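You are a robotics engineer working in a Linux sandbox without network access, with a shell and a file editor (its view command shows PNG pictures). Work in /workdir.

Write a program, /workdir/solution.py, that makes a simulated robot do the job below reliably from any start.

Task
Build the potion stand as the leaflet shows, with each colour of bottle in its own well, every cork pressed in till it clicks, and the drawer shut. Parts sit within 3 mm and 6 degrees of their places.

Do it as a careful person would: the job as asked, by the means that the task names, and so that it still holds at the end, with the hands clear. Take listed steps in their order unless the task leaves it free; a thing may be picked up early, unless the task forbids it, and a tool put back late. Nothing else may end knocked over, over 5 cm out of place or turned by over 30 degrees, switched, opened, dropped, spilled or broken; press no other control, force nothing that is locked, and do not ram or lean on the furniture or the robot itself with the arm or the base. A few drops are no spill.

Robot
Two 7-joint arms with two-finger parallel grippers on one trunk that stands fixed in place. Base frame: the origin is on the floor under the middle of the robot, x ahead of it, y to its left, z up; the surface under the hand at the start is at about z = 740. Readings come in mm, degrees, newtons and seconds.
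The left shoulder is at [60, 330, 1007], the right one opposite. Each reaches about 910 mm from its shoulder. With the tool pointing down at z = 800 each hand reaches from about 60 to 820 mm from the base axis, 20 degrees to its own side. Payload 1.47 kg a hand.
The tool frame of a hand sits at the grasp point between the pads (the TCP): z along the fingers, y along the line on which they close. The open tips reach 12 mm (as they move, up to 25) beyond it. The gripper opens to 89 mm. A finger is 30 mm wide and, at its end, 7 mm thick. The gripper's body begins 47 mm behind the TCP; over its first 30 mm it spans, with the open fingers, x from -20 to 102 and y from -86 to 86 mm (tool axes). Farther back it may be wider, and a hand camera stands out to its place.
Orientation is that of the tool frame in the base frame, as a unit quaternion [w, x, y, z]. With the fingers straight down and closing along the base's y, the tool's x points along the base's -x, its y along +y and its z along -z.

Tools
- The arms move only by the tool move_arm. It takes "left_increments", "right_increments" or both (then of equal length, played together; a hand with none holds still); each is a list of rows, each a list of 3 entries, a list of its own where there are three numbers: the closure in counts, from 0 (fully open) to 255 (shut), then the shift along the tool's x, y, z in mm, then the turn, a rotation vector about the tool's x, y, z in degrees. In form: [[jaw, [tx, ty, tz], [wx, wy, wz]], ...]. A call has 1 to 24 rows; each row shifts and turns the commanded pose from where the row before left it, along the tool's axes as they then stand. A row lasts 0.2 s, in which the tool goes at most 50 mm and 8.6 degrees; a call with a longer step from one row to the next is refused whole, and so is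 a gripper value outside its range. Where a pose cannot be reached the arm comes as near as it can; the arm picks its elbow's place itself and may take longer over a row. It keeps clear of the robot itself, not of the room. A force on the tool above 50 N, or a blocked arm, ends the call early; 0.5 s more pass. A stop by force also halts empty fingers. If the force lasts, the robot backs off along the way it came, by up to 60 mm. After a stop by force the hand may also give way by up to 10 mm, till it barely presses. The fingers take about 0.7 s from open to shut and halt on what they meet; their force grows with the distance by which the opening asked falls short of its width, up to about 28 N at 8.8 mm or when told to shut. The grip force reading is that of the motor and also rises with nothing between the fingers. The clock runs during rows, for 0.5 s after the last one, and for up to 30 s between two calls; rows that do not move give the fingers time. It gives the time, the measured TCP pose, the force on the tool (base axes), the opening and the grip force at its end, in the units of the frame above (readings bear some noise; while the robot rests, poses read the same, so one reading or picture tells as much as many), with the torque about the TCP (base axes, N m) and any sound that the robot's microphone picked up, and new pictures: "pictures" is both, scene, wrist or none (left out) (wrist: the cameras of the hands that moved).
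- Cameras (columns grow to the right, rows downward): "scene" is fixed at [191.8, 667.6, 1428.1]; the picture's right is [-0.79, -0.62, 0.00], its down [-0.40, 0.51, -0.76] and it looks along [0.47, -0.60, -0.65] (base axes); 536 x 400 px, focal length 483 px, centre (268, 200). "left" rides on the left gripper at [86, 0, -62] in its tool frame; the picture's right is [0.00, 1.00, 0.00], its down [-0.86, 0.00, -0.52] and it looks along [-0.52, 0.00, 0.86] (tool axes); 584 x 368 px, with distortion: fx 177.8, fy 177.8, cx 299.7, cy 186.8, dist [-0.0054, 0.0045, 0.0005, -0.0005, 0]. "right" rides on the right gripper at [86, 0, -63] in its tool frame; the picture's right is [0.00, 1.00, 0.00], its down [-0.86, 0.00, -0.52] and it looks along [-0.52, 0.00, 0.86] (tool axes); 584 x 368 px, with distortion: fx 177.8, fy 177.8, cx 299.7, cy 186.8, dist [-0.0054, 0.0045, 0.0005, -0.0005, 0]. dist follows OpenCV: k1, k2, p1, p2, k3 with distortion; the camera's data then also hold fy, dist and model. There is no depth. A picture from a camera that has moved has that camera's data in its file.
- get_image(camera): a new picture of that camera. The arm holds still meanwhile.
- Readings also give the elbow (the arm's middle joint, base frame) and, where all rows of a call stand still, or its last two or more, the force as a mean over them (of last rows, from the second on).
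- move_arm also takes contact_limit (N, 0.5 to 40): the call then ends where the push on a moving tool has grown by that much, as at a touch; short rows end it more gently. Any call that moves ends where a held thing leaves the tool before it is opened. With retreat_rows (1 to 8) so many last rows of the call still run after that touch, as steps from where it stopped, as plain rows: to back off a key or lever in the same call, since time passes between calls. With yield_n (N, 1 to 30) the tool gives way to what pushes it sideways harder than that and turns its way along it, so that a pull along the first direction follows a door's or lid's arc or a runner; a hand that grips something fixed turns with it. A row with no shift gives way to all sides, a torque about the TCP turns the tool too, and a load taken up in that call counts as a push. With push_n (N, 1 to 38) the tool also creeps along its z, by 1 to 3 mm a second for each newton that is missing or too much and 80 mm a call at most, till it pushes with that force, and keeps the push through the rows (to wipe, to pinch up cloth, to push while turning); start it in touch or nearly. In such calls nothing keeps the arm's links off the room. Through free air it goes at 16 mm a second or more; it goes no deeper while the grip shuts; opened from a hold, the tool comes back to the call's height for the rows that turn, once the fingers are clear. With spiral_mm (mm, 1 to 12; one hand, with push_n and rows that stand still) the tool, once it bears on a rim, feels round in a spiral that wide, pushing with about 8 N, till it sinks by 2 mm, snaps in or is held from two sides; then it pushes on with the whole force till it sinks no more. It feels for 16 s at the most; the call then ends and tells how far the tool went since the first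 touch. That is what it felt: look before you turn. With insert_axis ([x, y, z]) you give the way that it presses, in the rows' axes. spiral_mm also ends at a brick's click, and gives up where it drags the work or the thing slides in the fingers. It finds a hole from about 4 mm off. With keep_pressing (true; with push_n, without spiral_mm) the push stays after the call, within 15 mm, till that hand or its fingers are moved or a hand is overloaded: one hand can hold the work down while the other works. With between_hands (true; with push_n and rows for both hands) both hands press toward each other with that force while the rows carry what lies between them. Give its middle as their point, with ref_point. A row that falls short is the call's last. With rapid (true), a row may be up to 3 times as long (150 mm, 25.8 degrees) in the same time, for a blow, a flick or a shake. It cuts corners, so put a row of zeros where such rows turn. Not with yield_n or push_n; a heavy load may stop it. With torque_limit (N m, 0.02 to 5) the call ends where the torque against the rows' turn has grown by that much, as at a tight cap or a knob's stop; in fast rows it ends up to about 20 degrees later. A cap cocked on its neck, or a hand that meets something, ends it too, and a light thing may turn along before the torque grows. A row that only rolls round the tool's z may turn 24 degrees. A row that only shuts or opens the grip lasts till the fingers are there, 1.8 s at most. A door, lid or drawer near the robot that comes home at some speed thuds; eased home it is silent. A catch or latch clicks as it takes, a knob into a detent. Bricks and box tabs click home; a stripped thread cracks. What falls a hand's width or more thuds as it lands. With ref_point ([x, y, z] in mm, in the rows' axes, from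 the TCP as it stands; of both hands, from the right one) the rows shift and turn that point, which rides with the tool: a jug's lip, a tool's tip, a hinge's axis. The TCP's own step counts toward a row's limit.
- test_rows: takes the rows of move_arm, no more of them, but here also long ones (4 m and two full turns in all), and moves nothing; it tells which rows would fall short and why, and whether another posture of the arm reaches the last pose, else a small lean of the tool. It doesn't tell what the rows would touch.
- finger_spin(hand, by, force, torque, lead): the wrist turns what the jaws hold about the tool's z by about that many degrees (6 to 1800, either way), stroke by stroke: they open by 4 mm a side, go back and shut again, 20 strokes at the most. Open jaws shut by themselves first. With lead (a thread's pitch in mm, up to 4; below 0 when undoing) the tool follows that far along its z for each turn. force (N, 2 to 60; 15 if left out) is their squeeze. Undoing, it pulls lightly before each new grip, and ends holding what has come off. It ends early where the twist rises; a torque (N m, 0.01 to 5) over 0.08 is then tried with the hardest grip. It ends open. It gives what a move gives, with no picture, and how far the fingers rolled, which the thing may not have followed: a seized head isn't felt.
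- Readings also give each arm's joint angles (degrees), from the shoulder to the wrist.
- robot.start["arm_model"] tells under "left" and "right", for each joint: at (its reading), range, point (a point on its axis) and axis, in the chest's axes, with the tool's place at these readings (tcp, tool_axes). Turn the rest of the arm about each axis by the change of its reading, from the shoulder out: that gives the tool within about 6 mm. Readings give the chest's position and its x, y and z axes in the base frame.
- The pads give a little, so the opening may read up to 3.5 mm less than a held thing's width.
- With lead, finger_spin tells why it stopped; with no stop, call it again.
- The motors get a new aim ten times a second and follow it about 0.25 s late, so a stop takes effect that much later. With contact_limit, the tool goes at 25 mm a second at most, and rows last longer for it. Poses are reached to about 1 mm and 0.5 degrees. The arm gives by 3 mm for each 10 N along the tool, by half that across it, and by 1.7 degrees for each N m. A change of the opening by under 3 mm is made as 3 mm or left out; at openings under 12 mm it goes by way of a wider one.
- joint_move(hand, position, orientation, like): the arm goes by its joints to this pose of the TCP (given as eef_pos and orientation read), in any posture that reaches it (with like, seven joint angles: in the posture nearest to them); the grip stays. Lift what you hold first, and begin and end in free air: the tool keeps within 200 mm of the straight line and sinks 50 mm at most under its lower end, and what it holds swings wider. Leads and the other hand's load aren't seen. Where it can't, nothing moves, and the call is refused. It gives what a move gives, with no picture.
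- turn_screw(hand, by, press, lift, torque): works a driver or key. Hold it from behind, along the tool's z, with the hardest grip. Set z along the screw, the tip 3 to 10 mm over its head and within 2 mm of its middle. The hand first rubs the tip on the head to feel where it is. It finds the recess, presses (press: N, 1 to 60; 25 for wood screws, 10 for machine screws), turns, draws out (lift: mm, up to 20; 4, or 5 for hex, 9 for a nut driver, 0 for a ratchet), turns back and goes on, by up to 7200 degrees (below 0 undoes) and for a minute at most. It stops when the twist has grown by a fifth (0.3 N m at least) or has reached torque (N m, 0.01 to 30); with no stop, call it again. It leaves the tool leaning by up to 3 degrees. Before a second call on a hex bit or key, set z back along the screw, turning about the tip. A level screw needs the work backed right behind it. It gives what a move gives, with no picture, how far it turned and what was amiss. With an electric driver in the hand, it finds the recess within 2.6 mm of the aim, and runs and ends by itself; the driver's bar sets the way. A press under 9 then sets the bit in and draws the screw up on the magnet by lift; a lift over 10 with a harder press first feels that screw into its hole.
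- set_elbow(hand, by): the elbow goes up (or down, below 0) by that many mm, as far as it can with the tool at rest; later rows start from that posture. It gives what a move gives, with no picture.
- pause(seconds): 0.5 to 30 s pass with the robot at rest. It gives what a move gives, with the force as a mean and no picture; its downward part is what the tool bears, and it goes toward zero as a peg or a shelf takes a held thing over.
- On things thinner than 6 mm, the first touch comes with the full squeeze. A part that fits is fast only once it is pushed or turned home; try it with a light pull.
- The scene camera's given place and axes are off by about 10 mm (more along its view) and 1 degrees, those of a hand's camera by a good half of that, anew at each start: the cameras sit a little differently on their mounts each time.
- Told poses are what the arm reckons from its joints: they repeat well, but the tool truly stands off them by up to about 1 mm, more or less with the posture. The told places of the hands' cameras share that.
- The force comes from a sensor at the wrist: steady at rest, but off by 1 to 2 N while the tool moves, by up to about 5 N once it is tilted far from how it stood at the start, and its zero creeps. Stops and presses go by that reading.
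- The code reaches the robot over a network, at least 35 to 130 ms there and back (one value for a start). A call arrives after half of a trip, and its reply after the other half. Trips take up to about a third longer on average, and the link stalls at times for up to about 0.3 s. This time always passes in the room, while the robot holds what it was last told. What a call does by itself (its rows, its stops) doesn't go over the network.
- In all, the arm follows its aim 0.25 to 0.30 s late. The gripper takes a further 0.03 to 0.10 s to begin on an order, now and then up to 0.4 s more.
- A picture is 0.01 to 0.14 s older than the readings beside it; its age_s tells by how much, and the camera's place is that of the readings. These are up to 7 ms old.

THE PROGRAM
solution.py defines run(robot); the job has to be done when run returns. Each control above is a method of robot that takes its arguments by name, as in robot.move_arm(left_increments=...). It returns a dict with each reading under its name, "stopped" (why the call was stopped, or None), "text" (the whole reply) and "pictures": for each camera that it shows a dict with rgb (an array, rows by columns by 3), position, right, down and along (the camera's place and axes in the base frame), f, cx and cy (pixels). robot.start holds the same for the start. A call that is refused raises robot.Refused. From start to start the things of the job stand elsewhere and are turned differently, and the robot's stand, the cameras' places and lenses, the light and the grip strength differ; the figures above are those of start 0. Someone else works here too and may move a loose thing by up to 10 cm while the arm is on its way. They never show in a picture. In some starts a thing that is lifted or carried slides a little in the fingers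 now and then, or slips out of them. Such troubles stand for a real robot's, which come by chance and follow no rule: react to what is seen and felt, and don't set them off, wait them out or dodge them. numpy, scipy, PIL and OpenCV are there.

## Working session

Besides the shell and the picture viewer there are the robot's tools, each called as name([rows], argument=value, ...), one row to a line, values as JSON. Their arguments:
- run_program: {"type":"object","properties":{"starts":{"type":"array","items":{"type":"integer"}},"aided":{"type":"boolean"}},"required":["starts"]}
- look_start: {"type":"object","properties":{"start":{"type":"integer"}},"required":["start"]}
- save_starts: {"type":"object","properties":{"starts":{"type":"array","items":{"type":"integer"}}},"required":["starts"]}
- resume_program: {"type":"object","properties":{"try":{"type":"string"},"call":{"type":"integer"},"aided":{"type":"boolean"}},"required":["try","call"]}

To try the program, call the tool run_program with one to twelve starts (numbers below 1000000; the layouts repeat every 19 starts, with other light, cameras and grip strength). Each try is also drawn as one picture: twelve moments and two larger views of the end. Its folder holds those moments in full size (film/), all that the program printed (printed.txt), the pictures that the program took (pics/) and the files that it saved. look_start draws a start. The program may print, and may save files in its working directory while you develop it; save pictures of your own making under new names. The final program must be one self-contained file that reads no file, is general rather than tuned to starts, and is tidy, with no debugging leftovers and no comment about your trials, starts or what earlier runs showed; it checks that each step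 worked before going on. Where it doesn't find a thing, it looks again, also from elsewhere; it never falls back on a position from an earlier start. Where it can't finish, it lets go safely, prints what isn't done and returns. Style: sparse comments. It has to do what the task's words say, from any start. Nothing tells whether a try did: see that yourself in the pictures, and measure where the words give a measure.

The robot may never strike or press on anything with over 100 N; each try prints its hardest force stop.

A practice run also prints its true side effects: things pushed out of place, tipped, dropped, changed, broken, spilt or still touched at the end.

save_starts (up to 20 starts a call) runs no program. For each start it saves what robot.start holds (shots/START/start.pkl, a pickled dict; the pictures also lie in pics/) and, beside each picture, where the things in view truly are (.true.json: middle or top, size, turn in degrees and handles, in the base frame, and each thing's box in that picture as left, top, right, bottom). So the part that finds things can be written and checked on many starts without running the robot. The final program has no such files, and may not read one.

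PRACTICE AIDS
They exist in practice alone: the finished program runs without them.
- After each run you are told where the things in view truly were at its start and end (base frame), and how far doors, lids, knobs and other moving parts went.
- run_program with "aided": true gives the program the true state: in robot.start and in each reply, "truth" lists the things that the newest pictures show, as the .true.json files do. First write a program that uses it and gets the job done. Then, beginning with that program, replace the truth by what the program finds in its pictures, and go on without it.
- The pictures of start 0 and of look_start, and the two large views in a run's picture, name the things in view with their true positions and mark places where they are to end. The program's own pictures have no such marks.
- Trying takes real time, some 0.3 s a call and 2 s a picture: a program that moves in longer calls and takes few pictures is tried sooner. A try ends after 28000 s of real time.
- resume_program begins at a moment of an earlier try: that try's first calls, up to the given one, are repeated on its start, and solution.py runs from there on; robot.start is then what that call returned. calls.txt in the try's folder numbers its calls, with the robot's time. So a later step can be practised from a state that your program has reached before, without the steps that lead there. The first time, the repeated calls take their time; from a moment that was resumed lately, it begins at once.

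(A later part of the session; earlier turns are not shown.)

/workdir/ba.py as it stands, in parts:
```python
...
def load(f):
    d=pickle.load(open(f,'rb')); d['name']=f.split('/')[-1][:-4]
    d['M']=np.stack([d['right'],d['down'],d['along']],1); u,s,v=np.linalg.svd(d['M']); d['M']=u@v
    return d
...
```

```bash
cd /workdir && cat x0.py lib0.py ba.py t2.py show.py; ls runs/*; ls shots/0 shots/0/pics
```

```text
exec(open('/workdir/src/10_kin.py').read())
import pickle,time
np.set_printoptions(precision=2,suppress=True,linewidth=150)
class H:
    def __init__(s,robot,side):
        s.r=robot; s.side=side; s.jaw=0; s.ch=Chain(robot.start,side); s.upd(robot.start)
    def upd(s,o):
        s.o=o; q=o[s.side+'_orientation']; s.T=frame(o[s.side+'_eef_pos'],Rotation.from_quat(q[1:]+q[:1]).as_matrix()); s.q=np.array(o[s.side+'_joint angles']); s.F=np.array(o[s.side+'_wrist_force']); s.w=o[s.side+'_opening']
        if o['stopped']: print('STOP',o['stopped'][:60],end=' ')
        return o
    def raw(s,rows,**kw): return s.upd(s.r.move_arm(**{s.side+'_increments':[[s.jaw,list(map(float,r[:3])),list(map(float,r[3:]))] for r in rows]},**kw))
    def go(s,G,step=45,rs=8,**kw):
        a,b=gap(s.T,G); n=max(1,int(np.ceil(max(a/step,b/rs)))); P=[blend(s.T,G,i/n) for i in range(n+1)]
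        rows=[untwist(inv(P[i])@P[i+1]) for i in range(n)]
        for i in range(0,n,24): o=s.raw(rows[i:i+24],**kw)
        return o
    def jm(s,G,k=0):
        q=s.ch.postures(G)
        if not len(q): print('NO IK',G[:3,3]); return
        q=q[k]; x=Rotation.from_matrix(G[:3,:3]).as_quat(); t=s.o['clock']; t0=time.time()
        try: o=s.upd(s.r.joint_move(hand=s.side,position=G[:3,3].tolist(),orientation=[x[3],*x[:3]],like=q.tolist()))
        except s.r.Refused as e: print('REFUSED',e); return
        (np.abs(s.q-q).max()>3) and print('jm',s.side,G[:3,3],'err',untwist(inv(G)@s.T),'dq',(s.q-q).round(0),'dt',round(o['clock']-t,1),round(time.time()-t0,1)); return o
    def grip(s,w):
        s.jaw=int(np.clip(round((88.9-w)/0.3505),0,255)) if w>0 else 255; return s.raw([np.zeros(6)])
    def snap(s,n):
        o=s.r.get_image(camera=s.side); c=o['pictures'][s.side]
        pickle.dump(dict(c,p=s.T[:3,3],R=s.T[:3,:3],w=s.w,q=s.q,o={k:v for k,v in o.items() if k!='pictures'}),open(n+'.pkl','wb'))
def P(x,y,z,*a): return shift(x,y,z)@aim(*a)
import numpy as np, cv2, pickle
from scipy.spatial.transform import Rotation as Rot
def quat2R(q): return Rot.from_quat([q[1],q[2],q[3],q[0]]).as_matrix()
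def R2quat(R):
    q=Rot.from_matrix(R).as_quat(); return [float(q[3]),float(q[0]),float(q[1]),float(q[2])]
def rz(a): return Rot.from_euler('z',a,degrees=True).as_matrix()
def ry(a): return Rot.from_euler('y',a,degrees=True).as_matrix()
def rx(a): return Rot.from_euler('x',a,degrees=True).as_matrix()
DOWN=np.diag([-1.,1,-1])
class Arm:
    def __init__(s,robot,side):
        s.r=robot; s.side=side; s.jaw=0; s.upd(robot.start)
    def upd(s,o):
        s.o=o; s.p=np.array(o[s.side+'_eef_pos'],float); s.R=quat2R(o[s.side+'_orientation'])
    def rows(s,p,R,step=45,rstep=8,p0=None,R0=None):
        p0=s.p if p0 is None else p0; R0=s.R if R0 is None else R0
        w=Rot.from_matrix(R0.T@R).as_rotvec(); d=np.array(p)-p0
        n=max(1,int(np.ceil(max(np.linalg.norm(d)/step,np.degrees(np.linalg.norm(w))/rstep))))
        out=[]
        for i in range(n):
            Ri=R0@Rot.from_rotvec(w*i/n).as_matrix()
            out.append([s.jaw,(Ri.T@d/n).tolist(),np.degrees(w/n).tolist()])
        return out
    def go(s,p,R=None,step=45,rstep=8,**kw):
        R=s.R if R is None else R
        rows=s.rows(p,R,step,rstep)
        for i in range(0,len(rows),24):
            o=s.r.move_arm(**{s.side+'_increments':rows[i:i+24]},**kw); s.upd(o)
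            if o['stopped']: print('STOP',o['stopped']); break
        e=Rot.from_matrix(s.R.T@R).magnitude()
        print(s.side,'go',np.round(p,1),'err',np.round(s.p-p,1),round(np.degrees(e),2),'t',o['clock'])
        return o
    def grip(s,j):
        s.jaw=j; o=s.r.move_arm(**{s.side+'_increments':[[j,[0,0,0],[0,0,0]]]}); s.upd(o); return o
    def pic(s,name=None):
        o=s.r.get_image(camera=s.side); c=o['pictures'][s.side]
        if name: pickle.dump(dict(c,p=s.p,R=s.R,truth=o.get('truth')),open(name+'.pkl','wb'))
        return c
    def campose(s,c,R):
        return np.array(c)-R@np.array([86,0,-62.])
def ray(c,u,v):
    K=np.array([[c['f'],0,c['cx']],[0,c.get('fy',c['f']),c['cy']],[0,0,1.]])
    x=cv2.undistortPoints(np.array([[[u,v]]],float),K,np.array(c.get('dist',np.zeros(5))))[0,0]
    d=c['right']*x[0]+c['down']*x[1]+c['along']; return np.array(c['position'],float),d/np.linalg.norm(d)
def tri(rays):
    A=sum(np.eye(3)-np.outer(d,d) for o,d in rays); b=sum((np.eye(3)-np.outer(d,d))@o for o,d in rays)
    return np.linalg.solve(A,b)
def onz(c,u,v,z):
    o,d=ray(c,u,v); return o+d*(z-o[2])/d[2]
def proj(c,P):
    P=np.asarray(P,float)-c['position']; z=P@c['along']; x=P@c['right']/z; y=P@c['down']/z
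    if 'dist' in c:
        k1,k2,p1,p2,k3=c['dist']; r=x*x+y*y; g=1+k1*r+k2*r*r+k3*r**3
        x,y=x*g+2*p1*x*y+p2*(r+2*x*x), y*g+p1*(r+2*y*y)+2*p2*x*y
    return np.stack([c['f']*x+c['cx'],c.get('fy',c['f'])*y+c['cy']],-1)
def warp(c,o,eu,ev,nu,nv):
    U,V=np.meshgrid(np.arange(nu),np.arange(nv)); P=np.asarray(o)+U[...,None]*np.asarray(eu)+V[...,None]*np.asarray(ev)
    uv=proj(c,P).astype(np.float32); return cv2.remap(c['rgb'],uv[...,0],uv[...,1],cv2.INTER_CUBIC)
CAMT=np.array([86,0,-62.5])
def lookpose(t,az,pitch,d):
    # camera looks at t, heading az, tool pitched forward by pitch
    R=rz(az)@ry(-pitch)@DOWN; a=R@np.array([-0.3,0,0.954])
    return np.array(t)-a*d-R@CAMT,R
from lib0 import *
from scipy.optimize import least_squares
import glob
def load(f):
    d=pickle.load(open(f,'rb')); d['name']=f.split('/')[-1][:-4]
    d['M']=np.stack([d['right'],d['down'],d['along']],1); u,s,v=np.linalg.svd(d['M']); d['M']=u@v
    return d
def cal(d,x,dv=None):
    c=dict(d); M=d['M']@Rot.from_rotvec(np.radians(x[3:6])).as_matrix(); p=d['position']+d['M']@x[:3]
    if dv is not None:
        Q=Rot.from_rotvec(np.radians(dv[3:])).as_matrix(); M=Q@M; p=d['p']+Q@(p-d['p'])+dv[:3]
    c.update(position=p,right=M[:,0],down=M[:,1],along=M[:,2])
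    if len(x)>6: c['f']=d['f']*(1+x[6]/100); c['fy']=c['f']
    if len(x)>7: c['cx']=d['cx']+x[7]; c['cy']=d['cy']+x[8]
    return c
def run(files,base,yaw,nx=6,sig=(0.5,0.08)):
    V=[load(f) for f in files]; x=np.zeros(nx); pl=np.zeros(3); dv=np.zeros((len(V),6))
    R0=rz(yaw); o0=np.array([*base,750])+R0@[125,210,0]+R0@np.array([.5,0,.866])*300
    def frame(pl):
        eu=R0@np.array([0,-1,0.]); ev=-R0@np.array([.5,0,.866]); n=np.cross(eu,ev)
        return o0+n*(pl[0]-210*pl[1]/100-150*pl[2]/100), eu+n*pl[1]/100, ev+n*pl[2]/100
    for it in range(4):
        o,eu,ev=frame(pl); C=[cal(d,x,w) for d,w in zip(V,dv)]
        ims=[];sc=[]
        for c in C:
            im=cv2.cvtColor(warp(c,o,eu,ev,420,300),cv2.COLOR_RGB2GRAY).astype(np.float32)
            U,W=np.meshgrid(np.arange(420),np.arange(300)); P=o+U[...,None]*eu+W[...,None]*ev
            uv=proj(c,P); g=np.gradient(uv,axis=(0,1)); det=np.abs(g[0][...,0]*g[1][...,1]-g[0][...,1]*g[1][...,0])
            ok=(uv[...,0]>5)&(uv[...,0]<579)&(uv[...,1]>5)&(uv[...,1]<362)&((P-c['position'])@c['along']>20)
            ims.append(im); sc.append(np.sqrt(det)*cv2.erode(ok.astype(np.uint8),np.ones((25,25))))
        tracks=[]; r=11; S=[14,6,4,4][it]
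        for u in range(30,395,14):
          for v in range(30,275,14):
            s=np.array([a[v,u] for a in sc]); best=None
            for ref in np.argsort(-s)[:3]:
                if s[ref]<0.35: continue
                T=cv2.GaussianBlur(ims[ref],(0,0),1)[v-r:v+r+1,u-r:u+r+1]
                gy,gx=np.gradient(T); e=np.linalg.eigvalsh([[np.mean(gx*gx),np.mean(gx*gy)],[np.mean(gx*gy),np.mean(gy*gy)]])
                if e[0]<12 or e[0]<0.25*e[1]: continue
                tr=[(ref,proj(C[ref],o+u*eu+v*ev))]
                for k in range(len(V)):
                    if k==ref or s[k]<0.35: continue
                    m=cv2.matchTemplate(ims[k][v-r-S:v+r+S+1,u-r-S:u+r+S+1],T,cv2.TM_CCOEFF_NORMED); j,i=np.unravel_index(m.argmax(),m.shape)
                    if m[j,i]<0.9 or min(i,j)==0 or max(i,j)==2*S: continue
                    g=np.array([m[j,i+1]-m[j,i-1],m[j+1,i]-m[j-1,i]])/2; h=(m[j+1,i+1]+m[j-1,i-1]-m[j+1,i-1]-m[j-1,i+1])/4
                    dd=-np.linalg.solve([[m[j,i+1]+m[j,i-1]-2*m[j,i],h],[h,m[j+1,i]+m[j-1,i]-2*m[j,i]]],g)
                    tr.append((k,proj(C[k],o+(u+i-S+dd[0])*eu+(v+j-S+dd[1])*ev)))
                if best is None or len(tr)>len(best): best=tr
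            if best and len(best)>=3: tracks.append(best)
        ti=np.array([i for i,t in enumerate(tracks) for _ in t]); vi=np.array([k for t in tracks for k,_ in t]); uv=np.array([p for t in tracks for _,p in t])
        def res(z):
            x,pl,dv=z[:nx],z[nx:nx+3],z[nx+3:].reshape(-1,6); o,eu,ev=frame(pl); n=np.cross(eu,ev)
            P=np.zeros((len(ti),3)); w=np.zeros(len(ti)); C=[cal(d,x,q) for d,q in zip(V,dv)]
            for k,c in enumerate(C):
                m=vi==k
                if not m.any(): continue
                K=np.array([[c['f'],0,c['cx']],[0,c['fy'],c['cy']],[0,0,1.]]); xy=cv2.undistortPoints(uv[m][:,None],K,c['dist'])[:,0]
                D=xy[:,:1]*c['right']+xy[:,1:]*c['down']+c['along']; t=((o-c['position'])@n)/(D@n); P[m]=c['position']+D*t[:,None]; w[m]=1e4/t**2
            Q=np.stack([np.bincount(ti,P[:,a]*w)/np.bincount(ti,w) for a in range(3)],1); e=np.zeros((len(ti),2))
            for k,c in enumerate(C): e[vi==k]=proj(c,Q[ti[vi==k]])-uv[vi==k]
            res.e=e
            return np.r_[e.ravel()/0.3,(dv/np.repeat(sig,3)).ravel()]
        z=least_squares(res,np.r_[x,pl,dv.ravel()],loss='soft_l1',max_nfev=15).x; res(z)
        x,pl,dv=z[:nx],z[nx:nx+3],z[nx+3:].reshape(-1,6)
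        print(it,len(tracks),len(ti),'med',np.median(np.abs(res.e)).round(3),'x',x.round(2),pl.round(2))
    for d,w,k in zip(V,dv,range(99)): print(d['name'],(vi==k).sum(),w.round(2))
    return x,dv,frame(pl)
if __name__=='__main__':
    D='runs/004_start8/'
    L=sorted(glob.glob('runs/003_start8/a?.pkl')+glob.glob(D+'Lb*.pkl')+glob.glob(D+'Lside*.pkl'))
    xl,_,fr=run(L,[440,-63],1); print(fr)
    run(L,[440,-63],1,9)
    xr,_,fr=run(sorted(glob.glob(D+'Rb*.pkl')+glob.glob(D+'Rsm[24].pkl')),[440,-63],1); print(fr)
    pickle.dump(dict(L=xl,R=xr),open('cal8.pkl','wb'))
from ba import *
C=pickle.load(open('cal8.pkl','rb'))
def rect(n,o,eu,ev,ur,vr,s=4,g=0.6,D='runs/004_start8/',x=None):
    d=load(f'{D}{n}.pkl'); c=cal(d,C[n[0]] if x is None else x); eu=np.array(eu,float); ev=np.array(ev,float)
    im=warp(c,np.array(o)+eu*ur[0]+ev*vr[1],eu/s,-ev/s,int((ur[1]-ur[0])*s),int((vr[1]-vr[0])*s))[:,:,::-1]
    im=(255*(im/255.)**g).astype(np.uint8).copy()
    for u in range(-200,200,10):
        for v in range(-200,200,10): cv2.circle(im,(int((u-ur[0])*s),int((vr[1]-v)*s)),1,(0,0,255) if u%50==0 or v%50==0 else (255,255,0),-1)
        cv2.putText(im,str(u),(int((u-ur[0])*s)-8,10),0,0.33,(0,0,255)); cv2.putText(im,str(u),(0,int((vr[1]-u)*s)+3),0,0.33,(0,0,255))
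    return im
def pack(ims,W=1900):
    out=np.zeros((3000,W,3),np.uint8); x=y=h=0
    for im in ims:
        if x+im.shape[1]>W: x=0;y+=h+4;h=0
        out[y:y+im.shape[0],x:x+im.shape[1]]=im; x+=im.shape[1]+4; h=max(h,im.shape[0])
    cv2.imwrite('v/a.png',out[:y+h])
if __name__=='__main__':
    R=rz(0.95); X,Y,Z=R.T; B=np.array([440,-63,758.])
    pack([rect('Lbase1',B,-Y,X,(-95,95),(-70,70)),
     rect('Lside2',B+X*30+Y*138-Z*12,X,Z,(-62,62),(-5,175)),
     rect('Lbase2',B+X*30+Y*132-Z*12,X,Z,(-62,62),(-5,175)),
     rect('Rsm0',[299,-325,765],-Y,X,(-85,85),(-28,28),5,1),
     rect('Rsm1',[374,-324,765],-Y,X,(-85,85),(-28,28),5,1),
     rect('Rsm4',[522.5,-317,746],-Y,Z,(-85,85),(-5,48),5,.8),
     rect('Lsm1',[477,197,746],-Y,Z,(-20,20),(-12,58),6,1),
     rect('Lsm3',[406,226,753.5],rz(73)@[1,0,0],rz(73)@[0,1,0],(-20,20),(-20,20),8,1),
     rect('Lsm4',[254,324,752],[0,1,0],[1,0,0],(-35,35),(-25,25),6,1),
     ])
import sys,pickle,cv2,numpy as np
# show.py scale ncols files...  (rotates wrist pictures by 180)
sc=float(sys.argv[1]); nc=int(sys.argv[2]); ims=[]
for f in sys.argv[3:]:
    im=pickle.load(open(f,'rb'))['rgb'][:,:,::-1] if f.endswith('pkl') else cv2.imread(f)
    if im.shape[1]==584: im=im[::-1,::-1]
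    im=cv2.resize(im,(int(584*sc),int(368*sc)),interpolation=cv2.INTER_CUBIC)
    cv2.putText(im,f.split('/')[-1],(3,14),0,0.5,(0,0,255),1); ims.append(im)
while len(ims)%nc: ims.append(np.zeros_like(ims[0]))
cv2.imwrite('/workdir/v/a.png',np.vstack([np.hstack(ims[i:i+nc]) for i in range(0,len(ims),nc)]))
runs/002_start1:
pics

runs/003_start8:
a0.pkl
a1.pkl
a2.pkl
a3.pkl
a4.pkl
a5.pkl
a6.pkl
a7.pkl
a8.pkl
calls.txt
film
film.png
pics
printed.txt
solution.py

runs/004_start8:
Lb0.pkl
Lb1.pkl
Lb2.pkl
Lb3.pkl
Lb4.pkl
Lb5.pkl
Lb6.pkl
Lbase0.pkl
Lbase1.pkl
Lbase2.pkl
Lbase3.pkl
Lf0.pkl
Lf120.pkl
Lf180.pkl
Lf230.pkl
Lf255.pkl
Lf60.pkl
Lg0.pkl
Lg1.pkl
Lg2.pkl
Lg3.pkl
Lg4.pkl
Lg5.pkl
Lg6.pkl
Lg7.pkl
Lside0.pkl
Lside1.pkl
Lside2.pkl
Lsm0.pkl
Lsm1.pkl
Lsm2.pkl
Lsm3.pkl
Lsm4.pkl
Lsm5.pkl
Rb0.pkl
Rb1.pkl
Rb2.pkl
Rb3.pkl
Rb4.pkl
Rb5.pkl
Rb6.pkl
Rf0.pkl
Rf120.pkl
Rf180.pkl
Rf230.pkl
Rf255.pkl
Rf60.pkl
Rsm0.pkl
Rsm1.pkl
Rsm2.pkl
Rsm3.pkl
Rsm4.pkl
Rsm5.pkl
Rsm6.pkl
Rsm7.pkl
Rsm8.pkl
calls.txt
film
film.png
pics
printed.txt
solution.py

runs/005_start4:
Lb0.pkl
Lb1.pkl
Lb2.pkl
Lb3.pkl
calls.txt
film
film.png
pics
printed.txt
solution.py

runs/006_start4:
Lb0.pkl
Lb1.pkl
Lb2.pkl
Lb3.pkl
Lb4.pkl
Lb5.pkl
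Lb6.pkl
Lf0.pkl
Lf26.pkl
Lf47.pkl
Lf68.pkl
Lf89.pkl
Ls0.pkl
Ls1.pkl
Ls2.pkl
Rb0.pkl
Rb1.pkl
Rb2.pkl
Rb3.pkl
Rb4.pkl
Rb5.pkl
Rb6.pkl
Rd0.pkl
Rd1.pkl
Rd2.pkl
Rd3.pkl
Rf0.pkl
Rf26.pkl
Rf47.pkl
Rf68.pkl
Rf89.pkl
Rg0.pkl
Rg1.pkl
Rg2.pkl
Rg3.pkl
Rs0.pkl
Rs1.pkl
Rs2.pkl
calls.txt
film
film.png
pics
printed.txt
solution.py

runs/007_start4:
calls.txt
film
film.png
pics
printed.txt
solution.py
shots/0:
pics
start.pkl

shots/0/pics:
000_left.json
000_left.png
000_left.true.json
000_right.json
000_right.png
000_right.true.json
000_scene.json
000_scene.png
000_scene.true.json
```

View /workdir/start0/pics/000_scene.png

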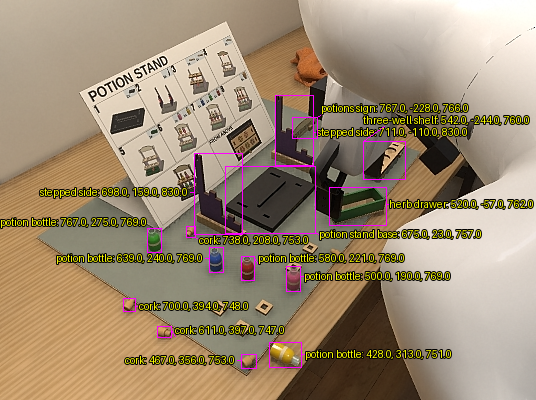

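```bash
cd /workdir && rm -f v/a.png && python show.py 1.1 3 runs/004_start8/Lb0.pkl runs/004_start8/Lbase0.pkl runs/004_start8/Lbase1.pkl runs/004_start8/Lside2.pkl runs/004_start8/Lsm0.pkl runs/004_start8/Lsm1.pkl runs/004_start8/Lsm3.pkl runs/004_start8/Lsm4.pkl runs/004_start8/Rsm0.pkl runs/004_start8/Rsm4.pkl runs/006_start4/Rd0.pkl runs/006_start4/Rs0.pkl
```

```text
(no output)
```

View /workdir/v/a.png

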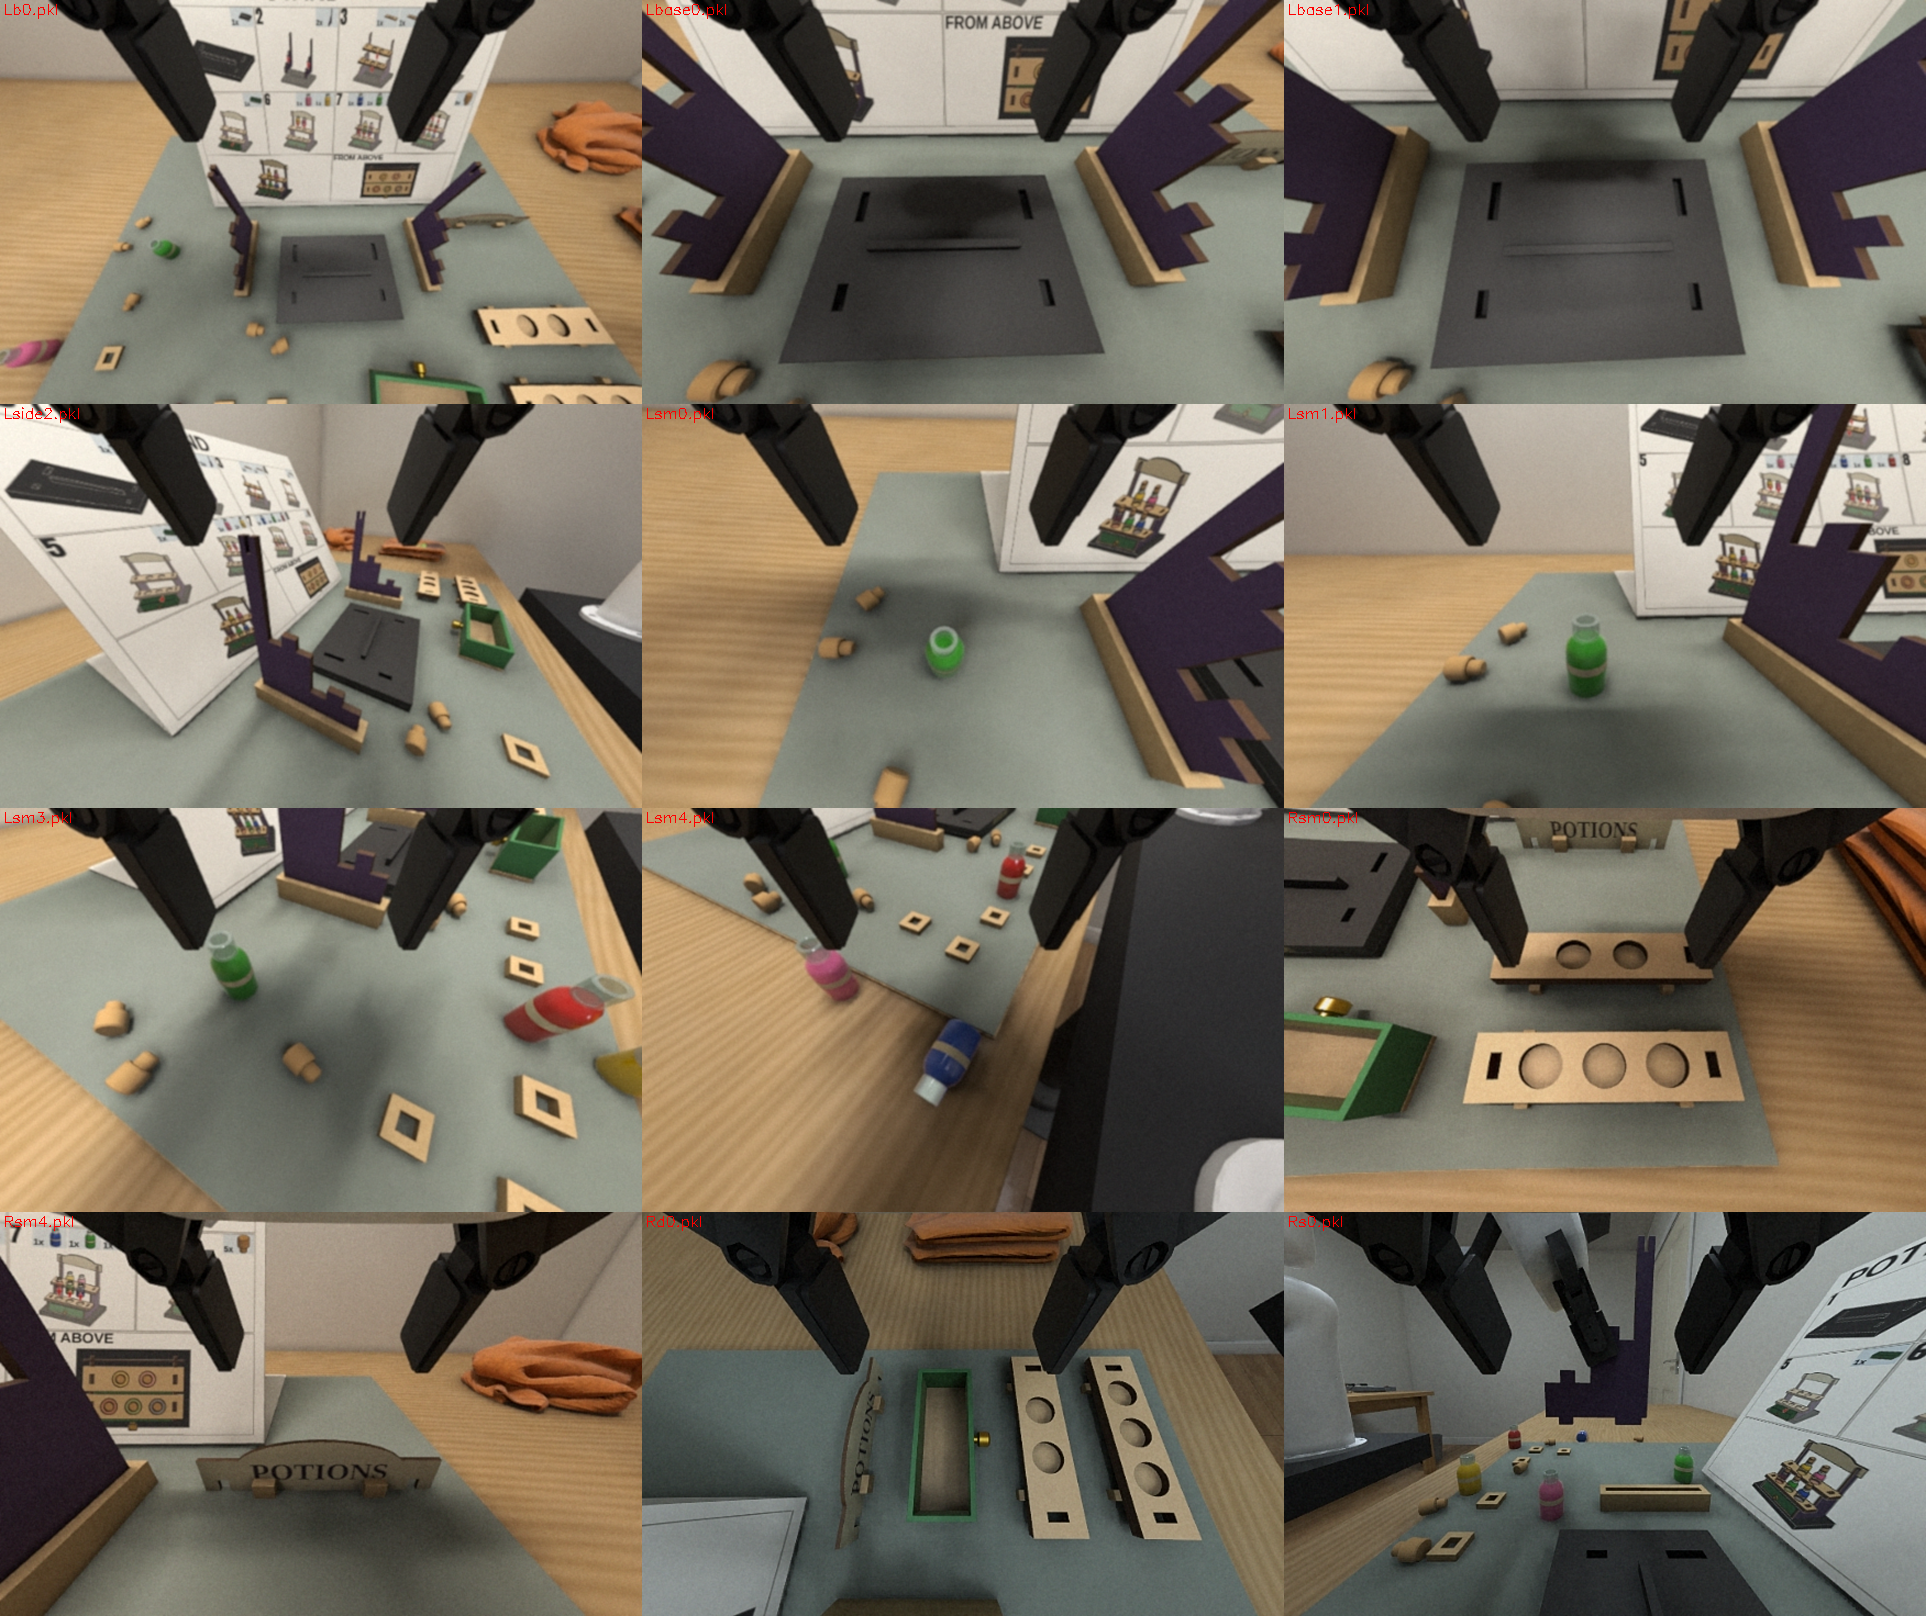

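```bash
cd /workdir && rm -f v/a.png && python - <<'E'
import pickle,cv2,numpy as np
ims=[]
for f in ['runs/004_start8/Lf0.pkl','runs/004_start8/Lf120.pkl','runs/006_start4/Rf47.pkl','runs/006_start4/Rf0.pkl']:
    d=pickle.load(open(f,'rb')); im=d['rgb'][::-1,::-1,::-1][0:190,130:440]
    im=(255*(im/255.)**0.5).astype(np.uint8)
    ims.append(cv2.resize(im,None,fx=3,fy=3,interpolation=cv2.INTER_CUBIC)); print(d['w'],d.keys())
cv2.imwrite('v/a.png',np.vstack([np.hstack(ims[:2]),np.hstack(ims[2:])]))
import json
print(open('shots/0/pics/000_left.json').read())
s=pickle.load(open('shots/0/start.pkl','rb')); print(s.keys()); print({k:v for k,v in s['pictures']['left'].items() if k!='rgb'})
E
```

```text
88.8 dict_keys(['position', 'right', 'down', 'along', 'f', 'cx', 'cy', 'fy', 'dist', 'model', 'age_s', 'rgb', 'p', 'R', 'w', 'q', 'o'])
46.8 dict_keys(['position', 'right', 'down', 'along', 'f', 'cx', 'cy', 'fy', 'dist', 'model', 'age_s', 'rgb', 'p', 'R', 'w', 'q', 'o'])
46.8 dict_keys(['position', 'right', 'down', 'along', 'f', 'cx', 'cy', 'fy', 'dist', 'model', 'age_s', 'rgb', 'p', 'R', 'w', 'q', 'o'])
0.0 dict_keys(['position', 'right', 'down', 'along', 'f', 'cx', 'cy', 'fy', 'dist', 'model', 'age_s', 'rgb', 'p', 'R', 'w', 'q', 'o'])
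{"position": [307.9, 242.9, 1126.2], "right": [0.0007, 1.0, 0.0003], "down": [0.8551, -0.0007, 0.5184], "along": [0.5184, -0.0001, -0.8551], "f": 177.8, "cx": 299.7, "cy": 186.8, "fy": 177.8, "dist": [-0.0054, 0.0045, 0.0005, -0.0005, 0], "model": "radial", "age_s": 0.053}
dict_keys(['stopped', 'text', 'clock', 'left_eef_pos', 'left_orientation', 'left_wrist_force', 'left_wrist_torque', 'left_opening', 'left_grasp_force', 'left_joint angles', 'left_elbow', 'right_eef_pos', 'right_orientation', 'right_wrist_force', 'right_wrist_torque', 'right_opening', 'right_grasp_force', 'right_joint angles', 'right_elbow', 'chest position', 'chest axes', 'pictures', 'arm_model'])
{'position': array([ 307.9,  242.9, 1126.2]), 'right': array([7.e-04, 1.e+00, 3.e-04]), 'down': array([ 8.551e-01, -7.000e-04,  5.184e-01]), 'along': array([ 5.184e-01, -1.000e-04, -8.551e-01]), 'f': 177.8, 'cx': 299.7, 'cy': 186.8, 'fy': 177.8, 'dist': array([-0.0054,  0.0045,  0.0005, -0.0005,  0.    ]), 'model': 'radial', 'age_s': 0.053}
```

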